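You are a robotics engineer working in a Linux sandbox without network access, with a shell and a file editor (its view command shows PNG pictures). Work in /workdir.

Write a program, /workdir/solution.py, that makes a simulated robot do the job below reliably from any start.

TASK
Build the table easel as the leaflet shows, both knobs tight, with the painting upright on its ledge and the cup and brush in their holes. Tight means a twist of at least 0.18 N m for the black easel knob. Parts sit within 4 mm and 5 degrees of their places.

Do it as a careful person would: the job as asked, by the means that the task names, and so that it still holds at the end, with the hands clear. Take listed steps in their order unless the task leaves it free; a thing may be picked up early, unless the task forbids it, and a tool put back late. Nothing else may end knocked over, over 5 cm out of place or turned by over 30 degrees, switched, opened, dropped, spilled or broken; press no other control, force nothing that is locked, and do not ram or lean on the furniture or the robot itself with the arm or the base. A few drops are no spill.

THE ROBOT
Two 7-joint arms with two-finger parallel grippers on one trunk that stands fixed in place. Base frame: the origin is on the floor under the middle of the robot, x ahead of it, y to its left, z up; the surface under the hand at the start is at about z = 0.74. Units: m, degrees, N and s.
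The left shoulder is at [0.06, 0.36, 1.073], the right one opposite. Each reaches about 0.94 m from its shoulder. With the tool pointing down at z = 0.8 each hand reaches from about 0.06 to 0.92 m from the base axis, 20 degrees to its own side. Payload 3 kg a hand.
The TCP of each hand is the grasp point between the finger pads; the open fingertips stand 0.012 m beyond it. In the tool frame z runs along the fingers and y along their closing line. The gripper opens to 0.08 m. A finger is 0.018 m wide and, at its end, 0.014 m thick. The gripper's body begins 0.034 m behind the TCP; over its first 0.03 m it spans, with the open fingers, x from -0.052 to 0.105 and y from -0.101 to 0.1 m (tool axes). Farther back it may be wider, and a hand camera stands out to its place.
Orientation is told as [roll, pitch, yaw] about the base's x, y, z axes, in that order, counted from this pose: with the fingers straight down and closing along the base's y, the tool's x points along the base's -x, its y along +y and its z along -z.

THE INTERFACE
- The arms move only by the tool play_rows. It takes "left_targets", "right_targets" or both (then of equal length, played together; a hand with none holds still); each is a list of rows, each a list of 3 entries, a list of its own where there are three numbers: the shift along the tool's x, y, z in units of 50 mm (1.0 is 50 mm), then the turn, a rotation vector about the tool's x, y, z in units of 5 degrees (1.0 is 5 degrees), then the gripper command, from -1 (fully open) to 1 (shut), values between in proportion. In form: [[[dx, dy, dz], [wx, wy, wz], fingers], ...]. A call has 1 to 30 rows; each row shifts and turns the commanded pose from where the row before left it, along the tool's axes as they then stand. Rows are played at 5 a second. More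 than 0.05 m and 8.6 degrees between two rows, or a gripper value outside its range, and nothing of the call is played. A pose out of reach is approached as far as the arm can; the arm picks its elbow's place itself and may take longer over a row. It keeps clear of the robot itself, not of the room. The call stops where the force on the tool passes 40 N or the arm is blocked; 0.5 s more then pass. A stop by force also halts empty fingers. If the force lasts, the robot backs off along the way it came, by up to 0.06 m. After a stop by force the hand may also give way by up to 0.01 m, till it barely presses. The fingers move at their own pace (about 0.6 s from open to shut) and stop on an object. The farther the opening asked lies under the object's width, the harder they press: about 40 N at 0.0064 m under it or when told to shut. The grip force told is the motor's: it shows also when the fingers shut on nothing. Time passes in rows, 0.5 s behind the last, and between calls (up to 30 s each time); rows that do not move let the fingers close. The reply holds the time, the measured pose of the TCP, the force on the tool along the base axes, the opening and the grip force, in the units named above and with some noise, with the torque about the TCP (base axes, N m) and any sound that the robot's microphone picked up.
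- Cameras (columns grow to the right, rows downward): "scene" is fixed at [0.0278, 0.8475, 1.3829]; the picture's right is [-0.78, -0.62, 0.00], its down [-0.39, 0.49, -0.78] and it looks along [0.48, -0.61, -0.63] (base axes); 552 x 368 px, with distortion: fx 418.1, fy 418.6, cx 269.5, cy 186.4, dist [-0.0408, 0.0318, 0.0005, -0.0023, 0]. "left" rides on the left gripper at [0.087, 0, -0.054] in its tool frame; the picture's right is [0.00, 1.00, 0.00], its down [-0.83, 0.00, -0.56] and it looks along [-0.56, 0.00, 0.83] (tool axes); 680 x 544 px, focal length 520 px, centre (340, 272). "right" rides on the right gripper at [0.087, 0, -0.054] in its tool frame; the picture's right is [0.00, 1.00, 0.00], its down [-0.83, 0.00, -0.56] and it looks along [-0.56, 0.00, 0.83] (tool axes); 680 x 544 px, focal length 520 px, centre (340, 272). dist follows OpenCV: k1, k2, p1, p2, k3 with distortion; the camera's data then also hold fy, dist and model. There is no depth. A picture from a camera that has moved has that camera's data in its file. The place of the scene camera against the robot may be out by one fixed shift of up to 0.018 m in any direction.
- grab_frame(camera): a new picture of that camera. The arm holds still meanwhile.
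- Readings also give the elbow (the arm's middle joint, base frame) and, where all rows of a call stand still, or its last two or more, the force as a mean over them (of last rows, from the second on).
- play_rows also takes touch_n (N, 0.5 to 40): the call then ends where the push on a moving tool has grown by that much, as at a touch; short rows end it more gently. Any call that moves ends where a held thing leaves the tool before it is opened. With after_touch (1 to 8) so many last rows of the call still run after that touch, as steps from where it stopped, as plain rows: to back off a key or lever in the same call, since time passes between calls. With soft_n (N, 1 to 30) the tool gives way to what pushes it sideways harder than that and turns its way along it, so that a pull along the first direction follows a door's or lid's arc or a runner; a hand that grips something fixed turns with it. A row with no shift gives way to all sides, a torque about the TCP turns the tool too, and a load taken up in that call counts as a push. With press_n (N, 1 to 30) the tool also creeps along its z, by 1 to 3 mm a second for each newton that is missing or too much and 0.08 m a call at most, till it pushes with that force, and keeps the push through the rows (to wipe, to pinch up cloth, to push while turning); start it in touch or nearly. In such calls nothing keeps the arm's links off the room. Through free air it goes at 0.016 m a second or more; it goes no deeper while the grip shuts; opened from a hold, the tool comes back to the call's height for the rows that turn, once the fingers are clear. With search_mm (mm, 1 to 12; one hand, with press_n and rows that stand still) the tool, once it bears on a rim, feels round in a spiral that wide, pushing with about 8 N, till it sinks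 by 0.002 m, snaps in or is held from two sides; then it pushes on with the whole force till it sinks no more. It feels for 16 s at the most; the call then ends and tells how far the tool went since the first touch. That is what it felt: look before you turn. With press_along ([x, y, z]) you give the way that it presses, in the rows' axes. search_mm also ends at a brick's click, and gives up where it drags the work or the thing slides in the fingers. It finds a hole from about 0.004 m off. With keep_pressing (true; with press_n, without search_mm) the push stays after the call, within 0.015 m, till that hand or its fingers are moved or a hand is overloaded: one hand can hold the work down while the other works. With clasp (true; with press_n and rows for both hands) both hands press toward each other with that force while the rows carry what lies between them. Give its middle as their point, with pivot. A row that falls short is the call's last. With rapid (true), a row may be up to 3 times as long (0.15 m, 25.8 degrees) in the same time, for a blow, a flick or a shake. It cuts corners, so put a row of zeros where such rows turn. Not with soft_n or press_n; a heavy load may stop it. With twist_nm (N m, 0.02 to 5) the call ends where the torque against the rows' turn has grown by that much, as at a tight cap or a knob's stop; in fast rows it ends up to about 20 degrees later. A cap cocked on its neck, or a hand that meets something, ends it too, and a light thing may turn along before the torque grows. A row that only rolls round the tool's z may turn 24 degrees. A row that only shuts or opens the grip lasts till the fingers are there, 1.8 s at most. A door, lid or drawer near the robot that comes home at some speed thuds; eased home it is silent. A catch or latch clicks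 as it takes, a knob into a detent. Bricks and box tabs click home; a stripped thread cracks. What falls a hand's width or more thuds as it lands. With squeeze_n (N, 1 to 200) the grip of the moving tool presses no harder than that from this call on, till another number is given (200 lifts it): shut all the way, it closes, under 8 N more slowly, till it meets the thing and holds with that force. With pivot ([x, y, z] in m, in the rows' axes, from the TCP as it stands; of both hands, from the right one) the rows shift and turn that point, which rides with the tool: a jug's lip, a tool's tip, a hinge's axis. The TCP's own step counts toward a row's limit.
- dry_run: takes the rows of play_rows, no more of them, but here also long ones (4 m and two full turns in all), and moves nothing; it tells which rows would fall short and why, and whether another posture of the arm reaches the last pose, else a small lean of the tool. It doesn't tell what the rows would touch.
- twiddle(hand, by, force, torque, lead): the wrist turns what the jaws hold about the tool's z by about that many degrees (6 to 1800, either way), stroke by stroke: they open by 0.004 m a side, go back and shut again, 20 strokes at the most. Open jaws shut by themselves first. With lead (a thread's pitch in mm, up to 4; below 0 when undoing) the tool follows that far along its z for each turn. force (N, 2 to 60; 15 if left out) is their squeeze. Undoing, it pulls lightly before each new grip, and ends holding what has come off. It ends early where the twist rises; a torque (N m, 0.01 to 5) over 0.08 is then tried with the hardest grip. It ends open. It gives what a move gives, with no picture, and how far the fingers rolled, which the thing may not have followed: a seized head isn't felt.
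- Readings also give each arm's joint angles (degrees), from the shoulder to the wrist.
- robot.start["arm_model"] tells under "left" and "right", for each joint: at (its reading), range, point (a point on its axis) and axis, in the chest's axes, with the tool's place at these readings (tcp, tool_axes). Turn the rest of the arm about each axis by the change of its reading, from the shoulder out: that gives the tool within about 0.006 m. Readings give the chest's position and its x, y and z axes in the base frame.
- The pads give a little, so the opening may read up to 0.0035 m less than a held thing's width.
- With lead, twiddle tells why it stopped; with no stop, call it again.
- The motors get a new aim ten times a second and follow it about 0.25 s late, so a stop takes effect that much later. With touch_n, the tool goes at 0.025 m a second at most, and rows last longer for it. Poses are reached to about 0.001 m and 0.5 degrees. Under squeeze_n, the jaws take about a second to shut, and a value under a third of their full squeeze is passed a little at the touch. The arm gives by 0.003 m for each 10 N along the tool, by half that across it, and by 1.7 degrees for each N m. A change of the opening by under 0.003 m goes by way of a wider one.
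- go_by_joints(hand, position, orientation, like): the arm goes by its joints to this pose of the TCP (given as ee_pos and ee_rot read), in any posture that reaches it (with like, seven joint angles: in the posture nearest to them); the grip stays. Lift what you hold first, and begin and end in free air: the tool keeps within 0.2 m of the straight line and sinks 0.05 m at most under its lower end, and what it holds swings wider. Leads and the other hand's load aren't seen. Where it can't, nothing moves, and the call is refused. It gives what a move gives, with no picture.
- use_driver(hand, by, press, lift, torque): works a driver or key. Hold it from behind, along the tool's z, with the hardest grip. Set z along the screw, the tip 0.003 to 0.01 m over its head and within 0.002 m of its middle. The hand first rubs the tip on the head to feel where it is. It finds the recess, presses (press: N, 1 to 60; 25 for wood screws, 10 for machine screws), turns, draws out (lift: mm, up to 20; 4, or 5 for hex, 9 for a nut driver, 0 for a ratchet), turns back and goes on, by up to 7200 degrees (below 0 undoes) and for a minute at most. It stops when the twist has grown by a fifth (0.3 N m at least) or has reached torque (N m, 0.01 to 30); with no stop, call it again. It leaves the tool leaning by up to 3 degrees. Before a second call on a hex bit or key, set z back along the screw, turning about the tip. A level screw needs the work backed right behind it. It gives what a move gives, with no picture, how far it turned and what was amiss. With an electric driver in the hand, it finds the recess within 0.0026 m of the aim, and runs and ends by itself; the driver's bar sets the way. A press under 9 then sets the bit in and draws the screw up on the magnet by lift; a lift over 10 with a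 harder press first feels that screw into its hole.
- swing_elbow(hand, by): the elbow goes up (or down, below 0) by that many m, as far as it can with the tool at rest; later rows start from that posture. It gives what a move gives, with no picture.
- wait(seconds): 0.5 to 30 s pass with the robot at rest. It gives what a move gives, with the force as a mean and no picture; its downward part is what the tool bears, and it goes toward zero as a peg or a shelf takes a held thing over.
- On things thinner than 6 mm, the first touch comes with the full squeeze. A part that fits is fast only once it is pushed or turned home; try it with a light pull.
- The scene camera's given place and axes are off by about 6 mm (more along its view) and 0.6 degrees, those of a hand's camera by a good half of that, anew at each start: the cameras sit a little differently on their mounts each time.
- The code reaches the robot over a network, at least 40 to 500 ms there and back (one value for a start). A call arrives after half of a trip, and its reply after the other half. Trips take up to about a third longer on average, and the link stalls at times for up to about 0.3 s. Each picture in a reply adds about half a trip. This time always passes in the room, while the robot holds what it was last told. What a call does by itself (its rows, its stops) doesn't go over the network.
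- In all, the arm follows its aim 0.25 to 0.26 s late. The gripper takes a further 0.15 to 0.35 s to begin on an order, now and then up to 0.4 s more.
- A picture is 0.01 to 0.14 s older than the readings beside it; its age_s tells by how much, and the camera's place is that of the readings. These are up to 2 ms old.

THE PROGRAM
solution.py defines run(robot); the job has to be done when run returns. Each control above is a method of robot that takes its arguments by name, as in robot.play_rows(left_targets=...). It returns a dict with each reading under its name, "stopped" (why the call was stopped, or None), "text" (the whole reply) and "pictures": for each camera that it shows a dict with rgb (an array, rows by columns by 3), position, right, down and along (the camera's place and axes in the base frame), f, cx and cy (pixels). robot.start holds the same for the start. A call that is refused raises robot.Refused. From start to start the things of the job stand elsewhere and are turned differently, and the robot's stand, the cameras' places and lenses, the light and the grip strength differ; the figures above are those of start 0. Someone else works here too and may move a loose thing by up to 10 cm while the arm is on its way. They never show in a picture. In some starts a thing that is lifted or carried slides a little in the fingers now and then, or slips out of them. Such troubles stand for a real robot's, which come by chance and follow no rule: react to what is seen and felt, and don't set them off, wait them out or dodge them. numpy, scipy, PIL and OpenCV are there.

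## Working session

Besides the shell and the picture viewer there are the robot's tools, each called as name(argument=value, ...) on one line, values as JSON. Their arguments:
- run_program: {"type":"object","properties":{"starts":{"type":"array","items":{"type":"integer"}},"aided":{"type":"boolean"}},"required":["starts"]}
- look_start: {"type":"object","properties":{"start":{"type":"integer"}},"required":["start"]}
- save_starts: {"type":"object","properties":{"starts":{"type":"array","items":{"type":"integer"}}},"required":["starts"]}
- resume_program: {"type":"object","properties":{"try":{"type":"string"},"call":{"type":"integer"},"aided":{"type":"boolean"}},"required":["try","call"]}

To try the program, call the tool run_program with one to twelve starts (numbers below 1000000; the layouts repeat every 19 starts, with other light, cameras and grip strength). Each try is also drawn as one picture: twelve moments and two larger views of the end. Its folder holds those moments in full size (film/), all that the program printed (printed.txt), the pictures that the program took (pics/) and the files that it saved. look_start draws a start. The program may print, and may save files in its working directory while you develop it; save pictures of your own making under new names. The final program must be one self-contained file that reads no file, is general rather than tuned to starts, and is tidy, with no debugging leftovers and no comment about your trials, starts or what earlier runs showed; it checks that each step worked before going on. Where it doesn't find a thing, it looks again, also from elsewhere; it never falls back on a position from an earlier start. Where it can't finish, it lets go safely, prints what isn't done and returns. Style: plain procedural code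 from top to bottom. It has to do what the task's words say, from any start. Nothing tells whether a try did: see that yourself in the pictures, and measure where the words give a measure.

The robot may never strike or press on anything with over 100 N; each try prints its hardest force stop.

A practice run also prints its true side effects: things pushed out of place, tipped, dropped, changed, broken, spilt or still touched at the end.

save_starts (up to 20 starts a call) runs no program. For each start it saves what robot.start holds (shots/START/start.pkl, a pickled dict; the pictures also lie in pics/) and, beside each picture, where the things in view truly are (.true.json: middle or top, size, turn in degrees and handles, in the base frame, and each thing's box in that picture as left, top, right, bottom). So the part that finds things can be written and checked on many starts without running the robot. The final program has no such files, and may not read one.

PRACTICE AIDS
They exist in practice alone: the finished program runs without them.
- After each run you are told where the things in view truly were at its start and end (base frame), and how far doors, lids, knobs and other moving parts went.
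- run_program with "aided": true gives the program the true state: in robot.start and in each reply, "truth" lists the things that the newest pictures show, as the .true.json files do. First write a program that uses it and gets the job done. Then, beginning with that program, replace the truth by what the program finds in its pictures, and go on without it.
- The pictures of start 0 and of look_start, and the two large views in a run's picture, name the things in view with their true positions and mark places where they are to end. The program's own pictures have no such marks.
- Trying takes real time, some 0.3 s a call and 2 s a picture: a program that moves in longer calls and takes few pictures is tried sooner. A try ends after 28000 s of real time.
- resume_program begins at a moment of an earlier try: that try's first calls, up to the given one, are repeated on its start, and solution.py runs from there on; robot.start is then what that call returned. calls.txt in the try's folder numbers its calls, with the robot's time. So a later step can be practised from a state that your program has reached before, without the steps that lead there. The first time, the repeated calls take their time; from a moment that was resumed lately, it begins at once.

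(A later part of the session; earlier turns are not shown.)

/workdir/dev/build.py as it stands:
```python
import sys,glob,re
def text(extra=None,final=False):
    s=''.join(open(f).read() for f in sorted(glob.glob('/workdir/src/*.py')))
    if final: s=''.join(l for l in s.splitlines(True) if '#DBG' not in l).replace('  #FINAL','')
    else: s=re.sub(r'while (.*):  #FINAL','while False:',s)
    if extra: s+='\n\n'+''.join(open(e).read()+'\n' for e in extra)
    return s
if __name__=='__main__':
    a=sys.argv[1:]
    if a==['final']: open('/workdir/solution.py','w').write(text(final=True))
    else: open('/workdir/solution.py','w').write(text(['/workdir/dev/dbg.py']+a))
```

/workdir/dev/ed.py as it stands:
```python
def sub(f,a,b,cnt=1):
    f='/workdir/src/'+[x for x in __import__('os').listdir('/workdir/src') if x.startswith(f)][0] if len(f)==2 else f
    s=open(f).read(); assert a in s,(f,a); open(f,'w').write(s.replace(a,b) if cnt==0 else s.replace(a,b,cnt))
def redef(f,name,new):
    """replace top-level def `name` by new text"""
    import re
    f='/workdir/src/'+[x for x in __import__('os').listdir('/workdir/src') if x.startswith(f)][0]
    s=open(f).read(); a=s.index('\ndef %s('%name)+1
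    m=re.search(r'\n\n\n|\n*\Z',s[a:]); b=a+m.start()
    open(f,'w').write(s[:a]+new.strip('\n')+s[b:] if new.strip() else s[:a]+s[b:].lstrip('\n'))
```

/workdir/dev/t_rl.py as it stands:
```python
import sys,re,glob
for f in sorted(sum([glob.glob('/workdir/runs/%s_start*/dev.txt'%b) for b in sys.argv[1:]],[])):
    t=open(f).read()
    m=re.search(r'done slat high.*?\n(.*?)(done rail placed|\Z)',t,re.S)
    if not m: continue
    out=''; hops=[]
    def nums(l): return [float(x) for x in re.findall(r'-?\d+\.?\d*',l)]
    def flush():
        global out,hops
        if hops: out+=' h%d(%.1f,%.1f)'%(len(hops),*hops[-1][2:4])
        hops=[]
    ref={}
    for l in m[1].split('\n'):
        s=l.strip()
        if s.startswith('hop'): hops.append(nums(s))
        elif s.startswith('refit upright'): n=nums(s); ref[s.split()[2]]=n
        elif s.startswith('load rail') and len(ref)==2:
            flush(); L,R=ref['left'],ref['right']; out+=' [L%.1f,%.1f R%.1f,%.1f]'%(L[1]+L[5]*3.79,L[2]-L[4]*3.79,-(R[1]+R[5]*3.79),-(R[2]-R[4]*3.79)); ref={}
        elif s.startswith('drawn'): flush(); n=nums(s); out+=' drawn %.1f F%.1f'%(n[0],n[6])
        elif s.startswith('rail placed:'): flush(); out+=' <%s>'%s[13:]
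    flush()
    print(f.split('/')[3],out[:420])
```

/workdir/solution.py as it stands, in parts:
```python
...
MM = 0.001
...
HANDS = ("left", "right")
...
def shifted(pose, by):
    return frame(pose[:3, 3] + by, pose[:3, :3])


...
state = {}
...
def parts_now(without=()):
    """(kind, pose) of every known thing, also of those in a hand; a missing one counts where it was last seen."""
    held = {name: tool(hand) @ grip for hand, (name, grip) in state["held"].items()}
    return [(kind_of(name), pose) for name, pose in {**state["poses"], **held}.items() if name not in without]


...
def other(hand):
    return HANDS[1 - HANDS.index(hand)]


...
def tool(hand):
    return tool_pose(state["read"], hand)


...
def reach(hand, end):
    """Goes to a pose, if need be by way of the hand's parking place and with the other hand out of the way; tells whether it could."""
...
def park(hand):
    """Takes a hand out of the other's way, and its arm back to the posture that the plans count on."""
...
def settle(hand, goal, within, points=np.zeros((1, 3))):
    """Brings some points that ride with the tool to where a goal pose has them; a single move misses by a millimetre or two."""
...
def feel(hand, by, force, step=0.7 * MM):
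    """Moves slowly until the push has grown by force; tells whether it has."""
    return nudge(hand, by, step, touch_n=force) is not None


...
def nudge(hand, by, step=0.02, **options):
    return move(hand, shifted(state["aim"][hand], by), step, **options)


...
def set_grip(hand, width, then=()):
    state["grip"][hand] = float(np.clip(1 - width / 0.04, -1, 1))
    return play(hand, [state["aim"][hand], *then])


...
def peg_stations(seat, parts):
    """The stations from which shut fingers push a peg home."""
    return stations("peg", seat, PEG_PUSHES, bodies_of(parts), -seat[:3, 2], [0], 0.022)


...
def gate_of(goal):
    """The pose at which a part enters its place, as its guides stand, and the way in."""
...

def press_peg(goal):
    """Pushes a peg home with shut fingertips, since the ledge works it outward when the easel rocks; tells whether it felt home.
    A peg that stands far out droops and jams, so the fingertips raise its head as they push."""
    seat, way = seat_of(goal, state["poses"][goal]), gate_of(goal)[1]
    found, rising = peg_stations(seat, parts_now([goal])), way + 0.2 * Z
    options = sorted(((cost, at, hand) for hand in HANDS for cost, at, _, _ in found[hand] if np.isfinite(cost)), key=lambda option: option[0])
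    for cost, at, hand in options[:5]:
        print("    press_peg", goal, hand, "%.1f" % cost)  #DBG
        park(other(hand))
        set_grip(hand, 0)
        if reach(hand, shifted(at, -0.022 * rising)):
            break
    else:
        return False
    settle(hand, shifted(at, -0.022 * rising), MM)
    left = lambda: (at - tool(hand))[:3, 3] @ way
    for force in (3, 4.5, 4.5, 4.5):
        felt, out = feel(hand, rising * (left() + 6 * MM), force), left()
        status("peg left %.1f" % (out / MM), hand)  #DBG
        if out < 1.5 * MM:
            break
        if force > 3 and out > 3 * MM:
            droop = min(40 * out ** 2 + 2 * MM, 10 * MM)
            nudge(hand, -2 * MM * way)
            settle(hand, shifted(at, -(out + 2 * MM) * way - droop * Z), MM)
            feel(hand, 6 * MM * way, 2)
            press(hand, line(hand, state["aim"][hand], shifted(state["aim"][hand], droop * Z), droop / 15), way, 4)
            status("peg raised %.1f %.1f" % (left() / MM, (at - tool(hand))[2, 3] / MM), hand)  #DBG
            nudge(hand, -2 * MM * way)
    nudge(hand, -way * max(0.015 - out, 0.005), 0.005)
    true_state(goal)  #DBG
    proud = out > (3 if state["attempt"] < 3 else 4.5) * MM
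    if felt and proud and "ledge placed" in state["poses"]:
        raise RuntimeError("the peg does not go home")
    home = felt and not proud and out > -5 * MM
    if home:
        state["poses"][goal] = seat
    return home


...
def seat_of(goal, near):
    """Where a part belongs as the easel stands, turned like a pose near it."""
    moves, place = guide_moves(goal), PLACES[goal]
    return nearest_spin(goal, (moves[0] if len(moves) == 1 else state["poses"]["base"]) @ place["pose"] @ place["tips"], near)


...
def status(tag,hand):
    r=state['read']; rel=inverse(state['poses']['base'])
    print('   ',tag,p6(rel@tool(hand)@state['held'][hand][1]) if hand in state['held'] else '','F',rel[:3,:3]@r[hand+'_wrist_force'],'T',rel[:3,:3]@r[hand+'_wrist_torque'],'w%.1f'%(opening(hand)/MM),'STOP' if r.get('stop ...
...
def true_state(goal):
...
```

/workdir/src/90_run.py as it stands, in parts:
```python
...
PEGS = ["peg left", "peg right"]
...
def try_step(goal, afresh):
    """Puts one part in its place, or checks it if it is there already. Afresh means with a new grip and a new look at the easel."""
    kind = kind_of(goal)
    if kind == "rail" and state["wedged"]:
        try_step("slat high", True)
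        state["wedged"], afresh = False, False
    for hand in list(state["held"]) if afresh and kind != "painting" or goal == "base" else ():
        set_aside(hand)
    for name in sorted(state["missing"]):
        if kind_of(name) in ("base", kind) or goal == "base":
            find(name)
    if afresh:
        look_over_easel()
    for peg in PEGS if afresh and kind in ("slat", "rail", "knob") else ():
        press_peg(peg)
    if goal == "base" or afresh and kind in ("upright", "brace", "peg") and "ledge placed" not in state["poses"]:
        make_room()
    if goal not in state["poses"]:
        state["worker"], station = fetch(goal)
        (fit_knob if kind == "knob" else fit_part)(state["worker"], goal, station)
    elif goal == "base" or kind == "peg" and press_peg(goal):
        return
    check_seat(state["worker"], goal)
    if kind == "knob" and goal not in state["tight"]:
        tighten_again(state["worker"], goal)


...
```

```bash
cd /workdir; grep -v -E "anchor|view|swing" runs/055_start64/printed.txt | cut -c1-150 | head -64
```

```text
    RESYNC left 0.005719295612665882 0.3675581877079926
    put_down rail [-1.8  -1.16 -4.65 -0.13 -0.11  0.08]
    press_peg peg left left 0.4
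    peg left 13.4  F [-1.12 -0.19  0.2 ] T [ 0.04 -0.01 -0.02] w0.0 STOP
    peg left 13.2  F [-1.64 -0.34 -0.3 ] T [ 0.02  0.02 -0.03] w0.0 STOP
    peg raised 13.2 1.0  F [-4.99  0.29 -1.1 ] T [-0.03  0.02 -0.04] w0.0 
    peg left 13.4  F [-2.79  0.27  0.2 ] T [-0.01  0.03 -0.01] w0.0 STOP
    peg raised 13.6 -1.0  F [-4.57 -0.46 -1.  ] T [-0.01  0.07 -0.02] w0.0 
    peg left 14.0  F [-2.01 -0.   -0.7 ] T [-0.03  0.05 -0.01] w0.0 STOP
    peg raised 11.7 1.4  F [-4.46 -0.37 -2.2 ] T [ 0.    0.03 -0.02] w0.0 
    TRUE peg left [-16.52  -0.11  -3.  ] yaw -73.0 tilt 98 base err [ 1.08 -0.08  0.59]
the peg does not go home
    TRUE peg left [-16.52  -0.11  -3.  ] yaw -71.0 tilt 98 base err [ 1.08 -0.08  0.59]
    press_peg peg right left 0.5
    peg left 4.0  F [ 0.58 -0.26  0.9 ] T [0.03 0.03 0.  ] w0.0 STOP
    peg left 1.7  F [ 1.7  -0.07 -0.1 ] T [-0.02 -0.05  0.01] w0.0 STOP
    peg left 1.5  F [1.76 0.53 0.9 ] T [0.01 0.02 0.01] w0.0 STOP
    peg left -2.0  F [ 1.63  0.24 -0.8 ] T [ 0.    0.   -0.03] w0.0 STOP
    TRUE peg right [-208.52   -0.11   -8.  ] yaw -29.0 tilt 114 base err [ 1.08 -0.08  0.59]
    TRUE peg right [-208.52   -0.11   -8.  ] yaw -29.0 tilt 114 base err [ 1.08 -0.08  0.59]
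    press_peg peg left left 0.4
    peg left -6.7  F [ 0.28 -0.23  0.5 ] T [0.   0.03 0.03] w0.0 
    TRUE peg left [-15.61  -1.19  -9.  ] yaw -23.0 tilt 121 base err [ 1.08 -0.08  0.59]
    TRUE peg left [-15.61  -1.19  -9.  ] yaw -23.0 tilt 121 base err [ 1.08 -0.08  0.59]
    press_peg peg right left 0.5
    peg left -1.8  F [ 0.69 -0.17 -0.4 ] T [0.02 0.02 0.  ] w0.0 STOP
    TRUE peg right [-207.61   -1.19   -9.  ] yaw -24.0 tilt 120 base err [ 1.08 -0.08  0.59]
    TRUE peg right [-207.61   -1.19   -9.  ] yaw -24.0 tilt 120 base err [ 1.08 -0.08  0.59]
    RESYNC left 0.006980379391661299 0.41240922967234017
    TRUE peg left [-15.61  -1.19  -9.  ] yaw -24.0 tilt 120 base err [-0.35  1.4   0.44]
    TRUE peg right [0.43 1.69 0.  ] yaw -88.0 tilt 91 base err [-0.35  1.4   0.44]
    RESYNC left 0.005194012672458394 0.34758206695191357
    look_at slat high astray 0.89 [ 2.65 -1.18 -0.94  0.66 -0.65 -0.92]
  plan 0.0 slat high astray left [-15.   0.  33. 180.   0. 180.]  drop 0
    last look 0.98 [-0.14 -0.23 -0.06]
    pick slat high astray width 5.5 [-0.45  0.   -0.36  0.12  0.09  0.12] dz 0.0 9.75 0.0
    ERR slat high [4.1 0.2 0.2] [-3.1  0.8 -0.5] [1.5 0.6 0.4]
    RESYNC right 0.006952697318307452 0.31622772989364867
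    refit upright left 0.93 [-0.76  0.21 -0.    0.25 -1.13 -0.13]
    refit upright right 0.97 [ 0.37  0.27 -0.01 -0.18 -0.5  -0.13]
    load slat high astray 0.92 [ 2.04 -0.73 -0.41  0.26  0.25 -0.03] 168 185 128 80
    ERR slat high [ 2.3 -0.7  0.6] [-3.  -0.5 -0.5] [ 0.7 -0.1  0.4]
    hop [0. 0.] [ -3.09  21.12 208.56  -0.06  -2.27   0.28] F [-0.26  0.43 -0.7 ] T [ 0.01 -0.   -0.01] w5.5 STOP
    hop [0.  1.2] [ -1.67  22.71 208.89   0.04  -2.37   0.08] F [-0.38  0.24  0.2 ] T [-0.    0.06  0.06] w5.5 STOP
    hop [ 0.  -1.2] [ -1.17  19.64 208.59   0.04  -2.37   0.08] F [-0.03 -0.3  -0.8 ] T [-0.    0.06 -0.01] w5.5 STOP
    hop [1.04 0.6 ] [  0.29  22.62 201.41   0.04  -2.47   0.08] F [-0.12 -0.19 -0.5 ] T [-0.01  0.01  0.02] w5.5 
    hop [0. 0.] [ -0.89  21.78 195.01  -0.06  -2.47   0.08] F [-0.09  0.11 -0.  ] T [0.01 0.01 0.04] w5.5 
    slide [ -1.23  21.49 165.14  -0.06   0.03   0.18] F [ 0.44 -0.65 -0.4 ] T [-0.01  0.02  0.02] w5.5 
    home [ -0.59  20.96 159.35  -0.06  -0.47   0.18] F [1.62 0.14 1.5 ] T [ 0.01 -0.16 -0.02] w5.5 STOP
    TRUE slat high [-2.07  0.26 -1.5 ] yaw -179.0 tilt 2 base err [0.74 1.11 0.46]
    seat 2.1 mm 2.3 deg 0.89 0.88 [-0.38  1.24 -0.98  2.11 -0.84 -0.06]
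    look_at rail 0.86 [ 2.63  0.86 -0.98 -0.8   0.46 -0.22]
  plan 0.0 rail left [-20.   0.  15. 180.   0. 180.]  drop 0
    last look 0.98 [ 0.43 -0.31 -0.33]
    pick rail width 27.3 [-0.84 -0.11  0.39 -0.2  -0.16 -0.1 ] dz 0.0 6.0 0.0
    ERR rail placed [-0.  -0.1 -0.7] [-1.8  0.6 -0.5] [1.9 0.5 0.4]
    refit upright left 0.95 [-0.77  0.24 -0.    0.26 -1.09 -0.05]
    refit upright right 0.96 [ 0.17  0.25 -0.01 -0.18 -0.13 -0.19]
    load rail 0.95 [-1.21 -0.6  -0.65 -0.63 -0.23 -0.09] 212 214 164 68
    ERR rail placed [ 0.3 -0.5 -0.4] [-2.9 -0.4 -0.5] [0.3 0.1 0.4]
    RESYNC right 0.005674205650614664 0.23135719138882324
    hop [0. 0.] [ -0.17  21.69 220.99   0.24   2.11  -0.38] F [-0.55  0.56 -0.4 ] T [ 0.04  0.03 -0.01] w27.3 
    drawn [-10.35  20.51 222.15   0.04   2.51   0.12] F [ 2.01  0.   -1.  ] T [-0.02 -0.02  0.02] w27.3 STOP
    hop [0. 0.] [ -7.82  22.67 213.55   0.04   2.51   0.12] F [ 0.26 -0.43  0.1 ] T [ 0.02 -0.    0.05] w27.3 
```

```bash
cd /workdir/dev && cat > /tmp/e.py <<'E'
import sys; sys.path.insert(0,'/workdir/dev')
from ed import *
redef('80','press_peg','''
def press_peg(goal):
    """Pushes a peg home with shut fingertips, since the ledge works it outward when the easel rocks; tells whether it felt home.
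    The push rises a little, as a peg that stands out droops, and is too light to slide the easel."""
    seat, way = seat_of(goal, state["poses"][goal]), gate_of(goal)[1]
    found, rising = peg_stations(seat, parts_now([goal])), way + 0.2 * Z
    options = sorted(((cost, at, hand) for hand in HANDS for cost, at, _, _ in found[hand] if np.isfinite(cost)), key=lambda option: option[0])
    for cost, at, hand in options[:5]:
        print("    press_peg", goal, hand, "%.1f" % cost)  #DBG
        park(other(hand))
        set_grip(hand, 0)
        if reach(hand, shifted(at, -0.022 * rising)):
            break
    else:
        return False
    settle(hand, shifted(at, -0.022 * rising), MM)
    out = 0.022
    for force in (3, 4.5, 4.5, 4.5):
        felt = feel(hand, rising * (out + 6 * MM), force)
        out = (at - tool(hand))[:3, 3] @ way
        status("peg left %.1f" % (out / MM), hand)  #DBG
        if out < 1.5 * MM:
            break
    nudge(hand, -way * max(0.015 - out, 0.005), 0.005)
    true_state(goal)  #DBG
    proud = out > (3 if state["attempt"] < 3 else 4.5) * MM
    if felt and proud and "ledge placed" in state["poses"]:
        raise RuntimeError("the peg does not go home")
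    home = felt and not proud and out > -5 * MM
    if home:
        state["poses"][goal] = seat
    return home
''')
sub('90','''    for peg in PEGS if afresh and kind in ("slat", "rail", "knob") else ():
''','''    rocked = afresh and kind in ("slat", "rail") or kind == "knob" and state["attempt"] and not state["held"]
    for peg in PEGS if rocked else ():
''')
E
python3 /tmp/e.py && cd /workdir && cp -r src src_c17 && python3 dev/build.py dev/x_a.py dev/x_q.py && cat dev/x_a.py && python3 -c "
import ast;ast.parse(open('/workdir/solution.py').read())" && grep -n "^def run" solution.py; sed -n '/^def try_step/,/^def take_step/p' src/90_run.py
```

```text
def steps(goals):
    for goal in goals:
        if not take_step(goal): print('GAVE UP',goal); return
2435:def run_down(hand):
2751:def run(robot):
def try_step(goal, afresh):
    """Puts one part in its place, or checks it if it is there already. Afresh means with a new grip and a new look at the easel."""
    kind = kind_of(goal)
    if kind == "rail" and state["wedged"]:
        try_step("slat high", True)
        state["wedged"], afresh = False, False
    for hand in list(state["held"]) if afresh and kind != "painting" or goal == "base" else ():
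        set_aside(hand)
    for name in sorted(state["missing"]):
        if kind_of(name) in ("base", kind) or goal == "base":
            find(name)
    if afresh:
        look_over_easel()
    rocked = afresh and kind in ("slat", "rail") or kind == "knob" and state["attempt"] and not state["held"]
    for peg in PEGS if rocked else ():
        press_peg(peg)
    if goal == "base" or afresh and kind in ("upright", "brace", "peg") and "ledge placed" not in state["poses"]:
        make_room()
    if goal not in state["poses"]:
        state["worker"], station = fetch(goal)
        (fit_knob if kind == "knob" else fit_part)(state["worker"], goal, station)
    elif goal == "base" or kind == "peg" and press_peg(goal):
        return
    check_seat(state["worker"], goal)
    if kind == "knob" and goal not in state["tight"]:
        tighten_again(state["worker"], goal)


def take_step(goal):
```

run_program(starts=[116,99,63,68,69,71,75,115,102,104,114,100], aided=true)

```text
start 116: the program ran to its end; ended at 2515 s after 1294 calls; force stops 0; side effects: none; picture: runs/056_start116/film.png
truly, at the start (base frame, m): easel base middle [0.452, 0.136, 0.753], turned -5.0 degrees; easel upright middle [0.429, 0.552, 0.762], turned 9.0 degrees; easel brace middle [0.455, -0.23, 0.77], turned -90.0 degrees; red ledge peg middle [0.374, -0.074, 0.753], turned 0.0 degrees; easel upright middle [0.429, 0.5, 0.762], turned 9.0 degrees; easel brace middle [0.455, -0.275, 0.77], turned -90.0 degrees; red ledge peg middle [0.374, -0.156, 0.753], turned -180.0 degrees; easel ledge middle [0.425, 0.423, 0.769], turned 180.0 degrees; easel slat middle [0.43, -0.115, 0.765], turned -90.0 degrees; easel slat middle [0.475, -0.115, 0.765], turned -90.0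 degrees; easel slat middle [0.52, -0.115, 0.765], turned -90.0 degrees; easel top rail middle [0.343, 0.335, 0.757], turned 166.0 degrees; flower painting middle [0.57, -0.115, 0.821], turned -90.0 degrees; teal dipper middle [0.596, -0.335, 0.757], turned -106.0 degrees; purple brush middle [0.56, -0.26, 0.823], turned -90.0 degrees; black easel knob middle [0.487, -0.004, 0.75], turned 11.0 degrees
truly, at the end (base frame, m): easel base middle [0.478, 0.134, 0.753], turned -5.0 degrees; easel upright middle [0.564, 0.149, 0.854], turned 174.0 degrees; easel brace middle [0.568, 0.184, 0.776], turned -5.0 degrees; easel upright middle [0.396, 0.164, 0.854], turned -7.0 degrees; easel brace middle [0.399, 0.199, 0.776], turned -5.0 degrees; red ledge peg middle [0.575, 0.148, 0.802], turned -96.0 degrees; easel ledge middle [0.479, 0.144, 0.825], turned -5.0 degrees; easel slat middle [0.48, 0.156, 0.842], turned -5.0 degrees; easel slat middle [0.48, 0.156, 0.92], turned -5.0 degrees; easel slat middle [0.48, 0.156, 0.881], turned -5.0 degrees; easel top rail middle [0.481, 0.157, 0.95], turned 175.0 degrees; flower painting middle [0.477, 0.131, 0.895], turned -5.0 degrees; teal dipper middle [0.552, 0.069, 0.773], turned -98.0 degrees; black easel knob middle [0.566, 0.149, 0.963], turned -35.0 degrees; black easel knob middle [0.394, 0.164, 0.963], turned -104.0 degrees
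The easel is built.

start 99: the program ran to its end; ended at 2525 s after 1340 calls; force stops 0; side effects: none; picture: runs/056_start99/film.png
truly, at the start (base frame, m): easel base middle [0.58, 0.141, 0.753], turned -92.0 degrees; easel upright middle [0.622, 0.546, 0.762], turned 13.0 degrees; easel brace middle [0.605, -0.23, 0.77], turned -90.0 degrees; red ledge peg middle [0.524, -0.074, 0.753], turned 0.0 degrees; easel upright middle [0.623, 0.494, 0.762], turned 13.0 degrees; easel brace middle [0.605, -0.275, 0.77], turned -90.0 degrees; red ledge peg middle [0.524, -0.156, 0.753], turned -180.0 degrees; easel ledge middle [0.546, 0.375, 0.769], turned 36.0 degrees; easel slat middle [0.58, -0.115, 0.765], turned -90.0 degrees; easel slat middle [0.625, -0.115, 0.765], turned -90.0 degrees; easel slat middle [0.67, -0.115, 0.765], turned -90.0 degrees; easel top rail middle [0.442, 0.15, 0.746], turned -95.0 degrees; flower painting middle [0.72, -0.115, 0.821], turned -90.0 degrees; teal dipper middle [0.507, -0.215, 0.763], turned 8.0 degrees; purple brush middle [0.71, -0.26, 0.823], turned -90.0 degrees; black easel knob middle [0.395, -0.24, 0.747], turned -94.0 degrees
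truly, at the end (base frame, m): easel base middle [0.58, 0.141, 0.753], turned -92.0 degrees; easel brace middle [0.64, 0.223, 0.776], turned -92.0 degrees; easel upright middle [0.605, 0.225, 0.854], turned -93.0 degrees; red ledge peg middle [0.605, 0.236, 0.802], turned -168.0 degrees; easel ledge middle [0.59, 0.14, 0.825], turned -92.0 degrees; easel slat middle [0.602, 0.14, 0.842], turned -92.0 degrees; easel slat middle [0.602, 0.14, 0.881], turned -92.0 degrees; easel slat middle [0.602, 0.141, 0.92], turned -92.0 degrees; easel top rail middle [0.603, 0.14, 0.95], turned -92.0 degrees; flower painting middle [0.576, 0.137, 0.895], turned -92.0 degrees; teal dipper middle [0.519, 0.062, 0.773], turned -159.0 degrees; purple brush middle [0.521, 0.238, 0.823], turned -47.0 degrees; black easel knob middle [0.6, 0.053, 0.963], turned 134.0 degrees; black easel knob middle [0.605, 0.227, 0.963], turned -150.0 degrees
The easel is built.

start 63: the program ran to its end; ended at 2223 s after 1242 calls; force stops 0; side effects: none; picture: runs/056_start63/film.png
truly, at the start (base frame, m): easel base middle [0.495, 0.131, 0.753], turned -87.0 degrees; easel upright middle [0.441, 0.544, 0.762], turned 15.0 degrees; easel brace middle [0.505, -0.23, 0.77], turned -90.0 degrees; red ledge peg middle [0.424, -0.074, 0.753], turned 0.0 degrees; easel upright middle [0.447, 0.493, 0.762], turned 15.0 degrees; easel brace middle [0.505, -0.275, 0.77], turned -90.0 degrees; red ledge peg middle [0.424, -0.156, 0.753], turned -180.0 degrees; easel ledge middle [0.453, 0.415, 0.769], turned -173.0 degrees; easel slat middle [0.48, -0.115, 0.765], turned -90.0 degrees; easel slat middle [0.525, -0.115, 0.765], turned -90.0 degrees; easel slat middle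 [0.57, -0.115, 0.765], turned -90.0 degrees; easel top rail middle [0.463, 0.325, 0.758], turned 7.0 degrees; flower painting middle [0.62, -0.115, 0.821], turned -90.0 degrees; teal dipper middle [0.563, -0.383, 0.757], turned -72.0 degrees; purple brush middle [0.61, -0.26, 0.823], turned -90.0 degrees; black easel knob middle [0.369, 0.044, 0.747], turned -94.0 degrees
truly, at the end (base frame, m): easel base middle [0.495, 0.131, 0.753], turned -87.0 degrees; easel upright middle [0.513, 0.217, 0.854], turned -88.0 degrees; easel brace middle [0.549, 0.219, 0.776], turned -87.0 degrees; easel upright middle [0.522, 0.048, 0.854], turned 91.0 degrees; easel brace middle [0.557, 0.05, 0.776], turned -87.0 degrees; red ledge peg middle [0.512, 0.228, 0.802], turned -164.0 degrees; easel ledge middle [0.505, 0.132, 0.825], turned -87.0 degrees; easel slat middle [0.517, 0.133, 0.842], turned -87.0 degrees; easel slat middle [0.517, 0.133, 0.881], turned 93.0 degrees; easel slat middle [0.517, 0.133, 0.92], turned 93.0 degrees; easel top rail middle [0.518, 0.132, 0.95], turned 94.0 degrees; flower painting middle [0.492, 0.13, 0.895], turned -87.0 degrees; teal dipper middle [0.441, 0.049, 0.773], turned 171.0 degrees; purple brush middle [0.428, 0.223, 0.823], turned -12.0 degrees; black easel knob middle [0.513, 0.219, 0.963], turned 37.0 degrees; black easel knob middle [0.522, 0.046, 0.963], turned -133.0 degrees
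The easel is built.

start 68: the program ran to its end; ended at 2577 s after 1328 calls; force stops 0; side effects: none; picture: runs/056_start68/film.png
truly, at the start (base frame, m): easel base middle [0.49, 0.095, 0.753], turned -90.0 degrees; easel upright middle [0.474, 0.502, 0.762], turned 11.0 degrees; easel brace middle [0.514, -0.288, 0.77], turned -90.0 degrees; red ledge peg middle [0.432, -0.132, 0.753], turned 0.0 degrees; easel upright middle [0.476, 0.45, 0.762], turned 11.0 degrees; easel brace middle [0.514, -0.333, 0.77], turned -90.0 degrees; red ledge peg middle [0.433, -0.214, 0.753], turned -180.0 degrees; easel ledge middle [0.477, 0.373, 0.769], turned -177.0 degrees; easel slat middle [0.488, -0.173, 0.765], turned -90.0 degrees; easel slat middle [0.533, -0.173, 0.765], turned -90.0 degrees; easel slat middle [0.578, -0.173, 0.765], turned -90.0 degrees; easel top rail middle [0.482, 0.282, 0.758], turned 3.0 degrees; flower painting middle [0.628, -0.173, 0.821], turned -90.0 degrees; teal dipper middle [0.579, -0.417, 0.757], turned -9.0 degrees; purple brush middle [0.619, -0.318, 0.823], turned -90.0 degrees; black easel knob middle [0.331, -0.032, 0.747], turned -160.0 degrees
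truly, at the end (base frame, m): easel base middle [0.491, 0.094, 0.753], turned -90.0 degrees; easel upright middle [0.512, 0.18, 0.854], turned -91.0 degrees; easel brace middle [0.548, 0.18, 0.776], turned -90.0 degrees; easel upright middle [0.513, 0.009, 0.854], turned 88.0 degrees; red ledge peg middle [0.512, 0.191, 0.802], turned -175.0 degrees; easel ledge middle [0.5, 0.095, 0.825], turned -90.0 degrees; easel slat middle [0.512, 0.094, 0.842], turned -90.0 degrees; easel slat middle [0.512, 0.095, 0.881], turned 90.0 degrees; easel top rail middle [0.513, 0.095, 0.95], turned -89.0 degrees; flower painting middle [0.487, 0.095, 0.896], turned -90.0 degrees; teal dipper middle [0.432, 0.014, 0.773], turned -174.0 degrees; purple brush middle [0.428, 0.189, 0.823], turned -30.0 degrees
The easel is built.

start 69: the program ran to its end; ended at 3218 s after 1417 calls; force stops 0; side effects: none; picture: runs/056_start69/film.png
truly, at the start (base frame, m): easel base middle [0.539, 0.189, 0.753], turned -97.0 degrees; easel upright middle [0.497, 0.608, 0.762], turned 8.0 degrees; easel brace middle [0.505, -0.18, 0.77], turned -90.0 degrees; red ledge peg middle [0.424, -0.024, 0.753], turned 0.0 degrees; easel upright middle [0.501, 0.556, 0.762], turned 8.0 degrees; easel brace middle [0.505, -0.225, 0.77], turned -90.0 degrees; red ledge peg middle [0.424, -0.106, 0.753], turned -180.0 degrees; easel ledge middle [0.476, 0.426, 0.769], turned 34.0 degrees; easel slat middle [0.48, -0.065, 0.765], turned -90.0 degrees; easel slat middle [0.525, -0.065, 0.765], turned -90.0 degrees; easel slat middle [0.57, -0.065, 0.765], turned -90.0 degrees; easel top rail middle [0.368, 0.177, 0.746], turned -112.0 degrees; flower painting middle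 [0.62, -0.065, 0.821], turned -90.0 degrees; teal dipper middle [0.798, -0.076, 0.757], turned -31.0 degrees; purple brush middle [0.61, -0.21, 0.823], turned -90.0 degrees; black easel knob middle [0.383, -0.223, 0.753], turned 39.0 degrees
truly, at the end (base frame, m): easel base middle [0.533, 0.205, 0.753], turned -95.0 degrees; easel upright middle [0.547, 0.118, 0.854], turned 83.0 degrees; easel upright middle [0.562, 0.287, 0.854], turned -95.0 degrees; easel brace middle [0.598, 0.284, 0.776], turned -95.0 degrees; red ledge peg middle [0.563, 0.298, 0.802], turned -178.0 degrees; easel ledge middle [0.543, 0.204, 0.825], turned -95.0 degrees; easel slat middle [0.555, 0.203, 0.842], turned -95.0 degrees; easel slat middle [0.555, 0.203, 0.92], turned -95.0 degrees; easel slat middle [0.555, 0.203, 0.881], turned -95.0 degrees; easel top rail middle [0.554, 0.202, 0.95], turned 85.0 degrees; flower painting middle [0.529, 0.205, 0.896], turned -95.0 degrees; teal dipper middle [0.467, 0.13, 0.773], turned -127.0 degrees; purple brush middle [0.48, 0.305, 0.823], turned -35.0 degrees; black easel knob middle [0.562, 0.289, 0.963], turned 94.0 degrees; black easel knob middle [0.547, 0.116, 0.963], turned -136.0 degrees
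The easel is built.

start 71: the program ran to its end; ended at 2739 s after 1363 calls; force stops 0; side effects: none; picture: runs/056_start71/film.png
truly, at the start (base frame, m): easel base middle [0.63, 0.163, 0.753], turned 2.0 degrees; easel upright middle [0.608, 0.555, 0.762], turned 14.0 degrees; easel brace middle [0.605, -0.23, 0.77], turned -90.0 degrees; red ledge peg middle [0.524, -0.074, 0.753], turned 0.0 degrees; easel upright middle [0.614, 0.503, 0.762], turned 14.0 degrees; easel brace middle [0.605, -0.275, 0.77], turned -90.0 degrees; red ledge peg middle [0.524, -0.156, 0.753], turned -180.0 degrees; easel ledge middle [0.619, 0.426, 0.769], turned -174.0 degrees; easel slat middle [0.58, -0.115, 0.765], turned -90.0 degrees; easel slat middle [0.625, -0.115, 0.765], turned -90.0 degrees; easel slat middle [0.67, -0.115, 0.765], turned -90.0 degrees; easel top rail middle [0.628, 0.336, 0.758], turned 6.0 degrees; flower painting middle [0.72, -0.115, 0.821], turned -90.0 degrees; teal dipper middle [0.459, -0.202, 0.763], turned 103.0 degrees; purple brush middle [0.71, -0.26, 0.823], turned -90.0 degrees; black easel knob middle [0.419, 0.128, 0.747], turned -46.0 degrees
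truly, at the end (base frame, m): easel base middle [0.63, 0.163, 0.753], turned 2.0 degrees; easel upright middle [0.715, 0.188, 0.855], turned -179.0 degrees; easel brace middle [0.543, 0.217, 0.776], turned 2.0 degrees; red ledge peg middle [0.726, 0.188, 0.802], turned 80.0 degrees; easel upright middle [0.544, 0.181, 0.854], turned 1.0 degrees; easel brace middle [0.713, 0.223, 0.776], turned 2.0 degrees; easel ledge middle [0.63, 0.172, 0.825], turned 2.0 degrees; easel slat middle [0.629, 0.185, 0.842], turned 2.0 degrees; easel slat middle [0.629, 0.184, 0.881], turned -178.0 degrees; easel slat middle [0.629, 0.184, 0.92], turned -178.0 degrees; easel top rail middle [0.63, 0.185, 0.95], turned -177.0 degrees; flower painting middle [0.631, 0.159, 0.895], turned 3.0 degrees; teal dipper middle [0.713, 0.107, 0.773], turned 43.0 degrees; purple brush middle [0.538, 0.098, 0.823], turned 78.0 degrees; black easel knob middle [0.542, 0.181, 0.963], turned -4.0 degrees; black easel knob middle [0.717, 0.188, 0.963], turned -52.0 degrees
The easel is built.

start 75: the program ran to its end; ended at 2306 s after 1294 calls; force stops 0; side effects: none; picture: runs/056_start75/film.png
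truly, at the start (base frame, m): easel base middle [0.63, 0.248, 0.753], turned 162.0 degrees; easel upright middle [0.56, 0.655, 0.762], turned 4.0 degrees; easel brace middle [0.605, -0.13, 0.77], turned -90.0 degrees; red ledge peg middle [0.524, 0.026, 0.753], turned 0.0 degrees; easel upright middle [0.558, 0.603, 0.762], turned 4.0 degrees; easel brace middle [0.605, -0.175, 0.77], turned -90.0 degrees; red ledge peg middle [0.524, -0.056, 0.753], turned -180.0 degrees; easel ledge middle [0.54, 0.516, 0.769], turned -7.0 degrees; easel slat middle [0.58, -0.015, 0.765], turned -90.0 degrees; easel slat middle [0.625, -0.015, 0.765], turned -90.0 degrees; easel slat middle [0.67, -0.015, 0.765], turned -90.0 degrees; easel top rail middle [0.548, 0.435, 0.758], turned -2.0 degrees; flower painting middle [0.72, -0.015, 0.821], turned -90.0 degrees; teal dipper middle [0.399, -0.138, 0.757], turned 28.0 degrees; purple brush middle [0.71, -0.16, 0.823], turned -90.0 degrees; black easel knob middle [0.399, -0.04, 0.747], turned 170.0 degrees
truly, at the end (base frame, m): easel base middle [0.586, 0.267, 0.753], turned 162.0 degrees; easel upright middle [0.659, 0.22, 0.854], turned 161.0 degrees; red ledge peg middle [0.488, 0.277, 0.802], turned -113.0 degrees; easel upright middle [0.499, 0.273, 0.854], turned -20.0 degrees; easel brace middle [0.487, 0.24, 0.776], turned 162.0 degrees; easel ledge middle [0.583, 0.258, 0.825], turned 162.0 degrees; easel slat middle [0.58, 0.246, 0.842], turned -18.0 degrees; easel slat middle [0.58, 0.246, 0.881], turned -18.0 degrees; easel slat middle [0.579, 0.247, 0.92], turned -18.0 degrees; easel top rail middle [0.578, 0.246, 0.95], turned -18.0 degrees; flower painting middle [0.586, 0.27, 0.895], turned 162.0 degrees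; teal dipper middle [0.529, 0.349, 0.773], turned 54.0 degrees; purple brush middle [0.696, 0.296, 0.823], turned 116.0 degrees; black easel knob middle [0.497, 0.274, 0.963], turned -149.0 degrees
The easel is built.

start 115: the program ran to its end; ended at 2499 s after 1366 calls; force stops 0; side effects: none; picture: runs/056_start115/film.png
truly, at the start (base frame, m): easel base middle [0.559, 0.178, 0.753], turned 1.0 degrees; easel upright middle [0.624, 0.606, 0.762], turned 10.0 degrees; easel brace middle [0.655, -0.18, 0.77], turned -90.0 degrees; red ledge peg middle [0.574, -0.024, 0.753], turned 0.0 degrees; easel upright middle [0.622, 0.554, 0.762], turned 10.0 degrees; easel brace middle [0.655, -0.225, 0.77], turned -90.0 degrees; red ledge peg middle [0.574, -0.106, 0.753], turned -180.0 degrees; easel ledge middle [0.616, 0.476, 0.769], turned 178.0 degrees; easel slat middle [0.63, -0.065, 0.765], turned -90.0 degrees; easel slat middle [0.675, -0.065, 0.765], turned -90.0 degrees; easel slat middle [0.72, -0.065, 0.765], turned -90.0 degrees; easel top rail middle [0.634, 0.337, 0.751], turned -2.0 degrees; flower painting middle [0.77, -0.065, 0.821], turned -90.0 degrees; teal dipper middle [0.5, -0.169, 0.763], turned 71.0 degrees; purple brush middle [0.76, -0.21, 0.823], turned -90.0 degrees; black easel knob middle [0.581, -0.242, 0.753], turned 22.0 degrees
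truly, at the end (base frame, m): easel base middle [0.559, 0.178, 0.753], turned 1.0 degrees; easel upright middle [0.644, 0.201, 0.854], turned 179.0 degrees; easel brace middle [0.644, 0.236, 0.776], turned 1.0 degrees; red ledge peg middle [0.463, 0.199, 0.802], turned 91.0 degrees; easel upright middle [0.474, 0.199, 0.854], turned 0.0 degrees; easel brace middle [0.473, 0.235, 0.776], turned 1.0 degrees; red ledge peg middle [0.655, 0.201, 0.802], turned 89.0 degrees; easel ledge middle [0.559, 0.187, 0.825], turned 1.0 degrees; easel slat middle [0.558, 0.2, 0.842], turned 1.0 degrees; easel slat middle [0.558, 0.2, 0.92], turned 1.0 degrees; easel slat middle [0.558, 0.2, 0.881], turned 1.0 degrees; easel top rail middle [0.559, 0.2, 0.95], turned 1.0 degrees; flower painting middle [0.559, 0.175, 0.896], turned 1.0 degrees; teal dipper middle [0.641, 0.121, 0.773], turned 40.0 degrees; purple brush middle [0.465, 0.115, 0.823], turned 46.0 degrees; black easel knob middle [0.646, 0.201, 0.963], turned -38.0 degrees
The easel is built.

start 102: the program ran to its end; ended at 2998 s after 1637 calls; force stops 0; side effects: none; picture: runs/056_start102/film.png
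truly, at the start (base frame, m): easel base middle [0.656, 0.13, 0.753], turned -84.0 degrees; easel upright middle [0.546, 0.548, 0.762], turned 11.0 degrees; easel brace middle [0.605, -0.23, 0.77], turned -90.0 degrees; red ledge peg middle [0.524, -0.074, 0.753], turned 0.0 degrees; easel upright middle [0.548, 0.496, 0.762], turned 11.0 degrees; easel brace middle [0.605, -0.275, 0.77], turned -90.0 degrees; red ledge peg middle [0.524, -0.156, 0.753], turned -180.0 degrees; easel ledge middle [0.583, 0.424, 0.769], turned 8.0 degrees; easel slat middle [0.58, -0.115, 0.765], turned -90.0 degrees; easel slat middle [0.625, -0.115, 0.765], turned -90.0 degrees; easel slat middle [0.67, -0.115, 0.765], turned -90.0 degrees; easel top rail middle [0.551, 0.328, 0.758], turned 2.0 degrees; flower painting middle [0.72, -0.115, 0.821], turned -90.0 degrees; teal dipper middle [0.869, -0.157, 0.757], turned -45.0 degrees; purple brush middle [0.71, -0.26, 0.823], turned -90.0 degrees; black easel knob middle [0.717, -0.21, 0.753], turned 165.0 degrees
truly, at the end (base frame, m): easel base middle [0.596, 0.135, 0.753], turned -85.0 degrees; easel upright middle [0.61, 0.221, 0.854], turned -87.0 degrees; easel brace middle [0.646, 0.224, 0.776], turned -85.0 degrees; easel upright middle [0.625, 0.053, 0.855], turned 94.0 degrees; easel brace middle [0.66, 0.056, 0.776], turned -85.0 degrees; red ledge peg middle [0.609, 0.232, 0.802], turned -170.0 degrees; easel ledge middle [0.605, 0.136, 0.825], turned -85.0 degrees; easel slat middle [0.618, 0.137, 0.842], turned -85.0 degrees; easel slat middle [0.617, 0.137, 0.881], turned -85.0 degrees; easel slat middle [0.617, 0.137, 0.92], turned 95.0 degrees; easel top rail middle [0.619, 0.137, 0.95], turned 95.0 degrees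; flower painting middle [0.592, 0.135, 0.895], turned -86.0 degrees; teal dipper middle [0.546, 0.05, 0.773], turned -48.0 degrees; purple brush middle [0.526, 0.224, 0.823], turned -25.0 degrees; black easel knob middle [0.625, 0.051, 0.963], turned -78.0 degrees; black easel knob middle [0.61, 0.223, 0.963], turned 126.0 degrees
The easel is built.

start 104: the program ran to its end; ended at 2519 s after 1439 calls; force stops 0; side effects: none; picture: runs/056_start104/film.png
truly, at the start (base frame, m): easel base middle [0.592, 0.148, 0.753], turned -94.0 degrees; easel upright middle [0.529, 0.552, 0.762], turned 15.0 degrees; easel brace middle [0.555, -0.23, 0.77], turned -90.0 degrees; red ledge peg middle [0.474, -0.074, 0.753], turned 0.0 degrees; easel upright middle [0.529, 0.5, 0.762], turned 15.0 degrees; easel brace middle [0.555, -0.275, 0.77], turned -90.0 degrees; red ledge peg middle [0.474, -0.156, 0.753], turned -180.0 degrees; easel ledge middle [0.376, 0.133, 0.757], turned -96.0 degrees; easel slat middle [0.53, -0.115, 0.765], turned -90.0 degrees; easel slat middle [0.575, -0.115, 0.765], turned -90.0 degrees; easel slat middle [0.62, -0.115, 0.765], turned -90.0 degrees; easel top rail middle [0.657, 0.384, 0.756], turned 128.0 degrees; flower painting middle [0.67, -0.115, 0.821], turned -90.0 degrees; teal dipper middle [0.346, -0.078, 0.757], turned -42.0 degrees; purple brush middle [0.66, -0.26, 0.823], turned -90.0 degrees; black easel knob middle [0.435, -0.15, 0.753], turned -120.0 degrees
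truly, at the end (base frame, m): easel base middle [0.558, 0.156, 0.753], turned -94.0 degrees; easel upright middle [0.586, 0.239, 0.854], turned -95.0 degrees; easel brace middle [0.621, 0.236, 0.776], turned -94.0 degrees; easel upright middle [0.573, 0.07, 0.854], turned 84.0 degrees; red ledge peg middle [0.587, 0.25, 0.802], turned -173.0 degrees; easel ledge middle [0.567, 0.156, 0.825], turned -94.0 degrees; easel slat middle [0.579, 0.155, 0.842], turned -94.0 degrees; easel slat middle [0.579, 0.155, 0.92], turned 86.0 degrees; easel slat middle [0.579, 0.155, 0.881], turned 86.0 degrees; easel top rail middle [0.58, 0.154, 0.95], turned 86.0 degrees; flower painting middle [0.555, 0.157, 0.895], turned -94.0 degrees; teal dipper middle [0.493, 0.081, 0.773], turned 99.0 degrees; purple brush middle [0.503, 0.255, 0.823], turned -20.0 degrees; black easel knob middle [0.573, 0.068, 0.963], turned 20.0 degrees; black easel knob middle [0.586, 0.241, 0.963], turned 11.0 degrees
The easel is built.

start 114: the program ran to its end; ended at 2224 s after 1273 calls; force stops 0; side effects: none; picture: runs/056_start114/film.png
truly, at the start (base frame, m): easel base middle [0.592, 0.234, 0.753], turned -89.0 degrees; easel upright middle [0.518, 0.648, 0.762], turned -1.0 degrees; easel brace middle [0.555, -0.13, 0.77], turned -90.0 degrees; red ledge peg middle [0.474, 0.026, 0.753], turned 0.0 degrees; easel upright middle [0.515, 0.596, 0.762], turned -1.0 degrees; easel brace middle [0.555, -0.175, 0.77], turned -90.0 degrees; red ledge peg middle [0.474, -0.056, 0.753], turned -180.0 degrees; easel ledge middle [0.607, 0.501, 0.768], turned -178.0 degrees; easel slat middle [0.53, -0.015, 0.765], turned -90.0 degrees; easel slat middle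 [0.575, -0.015, 0.765], turned -90.0 degrees; easel slat middle [0.62, -0.015, 0.765], turned -90.0 degrees; easel top rail middle [0.503, 0.428, 0.758], turned -3.0 degrees; flower painting middle [0.67, -0.015, 0.821], turned -90.0 degrees; teal dipper middle [0.466, -0.174, 0.763], turned -108.0 degrees; purple brush middle [0.66, -0.16, 0.823], turned -90.0 degrees; black easel knob middle [0.344, -0.06, 0.747], turned 90.0 degrees
truly, at the end (base frame, m): easel base middle [0.579, 0.254, 0.753], turned -89.0 degrees; easel upright middle [0.602, 0.17, 0.854], turned 89.0 degrees; easel upright middle [0.6, 0.339, 0.854], turned -91.0 degrees; easel brace middle [0.635, 0.34, 0.776], turned -89.0 degrees; red ledge peg middle [0.6, 0.351, 0.802], turned -172.0 degrees; easel ledge middle [0.588, 0.255, 0.825], turned -89.0 degrees; easel slat middle [0.601, 0.255, 0.842], turned -89.0 degrees; easel slat middle [0.6, 0.255, 0.92], turned 91.0 degrees; easel slat middle [0.601, 0.255, 0.881], turned 91.0 degrees; easel top rail middle [0.602, 0.255, 0.95], turned -89.0 degrees; flower painting middle [0.576, 0.253, 0.895], turned -89.0 degrees; teal dipper middle [0.521, 0.174, 0.773], turned 118.0 degrees; purple brush middle [0.516, 0.349, 0.823], turned -120.0 degrees; black easel knob middle [0.602, 0.168, 0.963], turned 59.0 degrees; black easel knob middle [0.6, 0.341, 0.963], turned -42.0 degrees
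The easel is built.

start 100: the program ran to its end; ended at 2664 s after 1381 calls; force stops 0; side effects: none; picture: runs/056_start100/film.png
truly, at the start (base frame, m): easel base middle [0.533, 0.145, 0.753], turned 25.0 degrees; easel upright middle [0.535, 0.558, 0.762], turned 12.0 degrees; easel brace middle [0.555, -0.23, 0.77], turned -90.0 degrees; red ledge peg middle [0.474, -0.074, 0.753], turned 0.0 degrees; easel upright middle [0.539, 0.506, 0.762], turned 12.0 degrees; easel brace middle [0.555, -0.275, 0.77], turned -90.0 degrees; red ledge peg middle [0.474, -0.156, 0.753], turned -180.0 degrees; easel ledge middle [0.542, 0.428, 0.769], turned -175.0 degrees; easel slat middle [0.53, -0.115, 0.765], turned -90.0 degrees; easel slat middle [0.575, -0.115, 0.765], turned -90.0 degrees; easel slat middle [0.62, -0.115, 0.765], turned -90.0 degrees; easel top rail middle [0.6, 0.347, 0.758], turned 3.0 degrees; flower painting middle [0.67, -0.115, 0.821], turned -90.0 degrees; teal dipper middle [0.736, -0.142, 0.757], turned -88.0 degrees; purple brush middle [0.66, -0.26, 0.823], turned -90.0 degrees; black easel knob middle [0.65, -0.401, 0.747], turned -24.0 degrees
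truly, at the end (base frame, m): easel base middle [0.533, 0.144, 0.753], turned 24.0 degrees; easel upright middle [0.601, 0.199, 0.854], turned -158.0 degrees; easel brace middle [0.432, 0.162, 0.776], turned 24.0 degrees; red ledge peg middle [0.612, 0.203, 0.802], turned 106.0 degrees; easel upright middle [0.446, 0.129, 0.854], turned 24.0 degrees; easel brace middle [0.587, 0.231, 0.776], turned 24.0 degrees; easel ledge middle [0.529, 0.153, 0.825], turned 24.0 degrees; easel slat middle [0.523, 0.164, 0.842], turned 24.0 degrees; easel slat middle [0.523, 0.164, 0.881], turned 24.0 degrees; easel slat middle [0.523, 0.164, 0.92], turned -156.0 degrees; easel top rail middle [0.524, 0.166, 0.95], turned 24.0 degrees; flower painting middle [0.533, 0.141, 0.895], turned 24.0 degrees; teal dipper middle [0.63, 0.124, 0.773], turned -65.0 degrees; black easel knob middle [0.445, 0.128, 0.963], turned 60.0 degrees; black easel knob middle [0.603, 0.2, 0.963], turned 34.0 degrees
The easel is built.
```

```bash
cd /workdir; for s in 116 99 63 68 69 71 75 115 102 104 114 100; do echo "== $s: $(grep -E '^[a-zA-Z]' runs/056_start$s/dev.txt | cut -c1-70 | tr '\n' '|')"; done; python3 dev/t_rl.py 056 | cut -c1-260; for s in 116 99 63 68 69 71 75 115 102 104 114 100; do echo "$s: $(grep twiddle runs/056_start$s/dev.txt | awk '{printf "%s%s ", $2, ($0 ~ /torque asked/)?"":"?"}')"; done
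```

```text
== 116: The easel is built.|
== 99: brush placed: the brush does not sit in its place|The easel is built.|
== 63: The easel is built.|
== 68: upright left: the upright slipped out of the fingers|rail placed: the rail slipped out of the fingers|The easel is built.|
== 69: base: the base is not where it was|The easel is built.|
== 71: The easel is built.|
== 75: The easel is built.|
== 115: The easel is built.|
== 102: brace right: the brace slipped out of the fingers|brace right: the brace is not where it was|brace right: the left arm fell short|brace right: the left arm fell short|brush placed: the brush does not sit in its place|The easel is built.|
== 104: brush placed: the brush does not sit in its place|brush placed: the brush does not sit in its place|The easel is built.|
== 114: The easel is built.|
== 100: The easel is built.|
056_start100  [L-2.1,1.4 R1.5,1.8] h1(1.1,24.8) drawn -11.4 F2.4 h1(-9.0,24.1)
056_start102  [L-1.3,-1.4 R0.1,-1.5] h1(-0.5,21.1) drawn -12.4 F0.9 h1(-10.6,21.8)
056_start104  [L-1.7,-0.1 R-0.1,-0.4] h1(0.1,21.4) drawn -11.7 F0.7 h1(-8.9,22.0)
056_start114  [L-3.0,-1.4 R-2.2,-1.1] h1(-1.7,19.9) drawn -12.8 F1.2 h1(-10.7,21.1)
056_start115  [L-3.6,1.7 R-0.8,2.4] h1(-0.5,24.2) drawn -15.1 F1.2 h1(-12.6,24.7)
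056_start116  [L-0.8,0.4 R2.2,-0.4] h1(-1.1,21.1) drawn 11.2 F-1.5 h1(8.6,22.5)
056_start63  [L-0.6,0.3 R0.2,0.3] h1(0.3,23.1) drawn -12.0 F2.0 h1(-9.7,22.4)
056_start68  <the rail slipped out of the fingers> [L-1.0,-0.0 R0.2,0.6] h5(-1.6,22.2) drawn -14.2 F1.9 h1(-12.0,22.8)
056_start69  [L-2.1,-0.6 R-0.0,-1.2] h1(-0.8,21.3) drawn -14.7 F1.7 h1(-12.6,20.8)
056_start71  [L-2.3,2.4 R1.0,0.8] h1(0.8,24.6) drawn -11.2 F1.0 h1(-8.8,23.5)
056_start75  [L-1.6,-1.2 R0.5,-0.9] h2(1.3,22.5) drawn -12.5 F0.7 h1(-9.5,20.7)
056_start99  [L-2.3,0.0 R-1.2,-0.9] h1(-1.9,21.6) drawn -13.6 F1.2 h1(-11.6,21.8)
116: 179.0 11.0 215.0 2.0 
99: 194.0 11.0 204.0 1.0 
63: 205.0 22.0 2.0 220.0 2.0 
68: 179.0 19.0 188.0 1.0 
69: 222.0 53.0 30.0 50.0 232.0 1.0 
71: 211.0 2.0 194.0 15.0 
75: 199.0 2.0 208.0 1.0 
115: 226.0 50.0 2.0 227.0 37.0 46.0 36.0 
102: 174.0 2.0 188.0 1.0 
104: 222.0 2.0 220.0 2.0 
114: 195.0 12.0 199.0 22.0 1.0 
100: 205.0 2.0 194.0 22.0 1.0 
```

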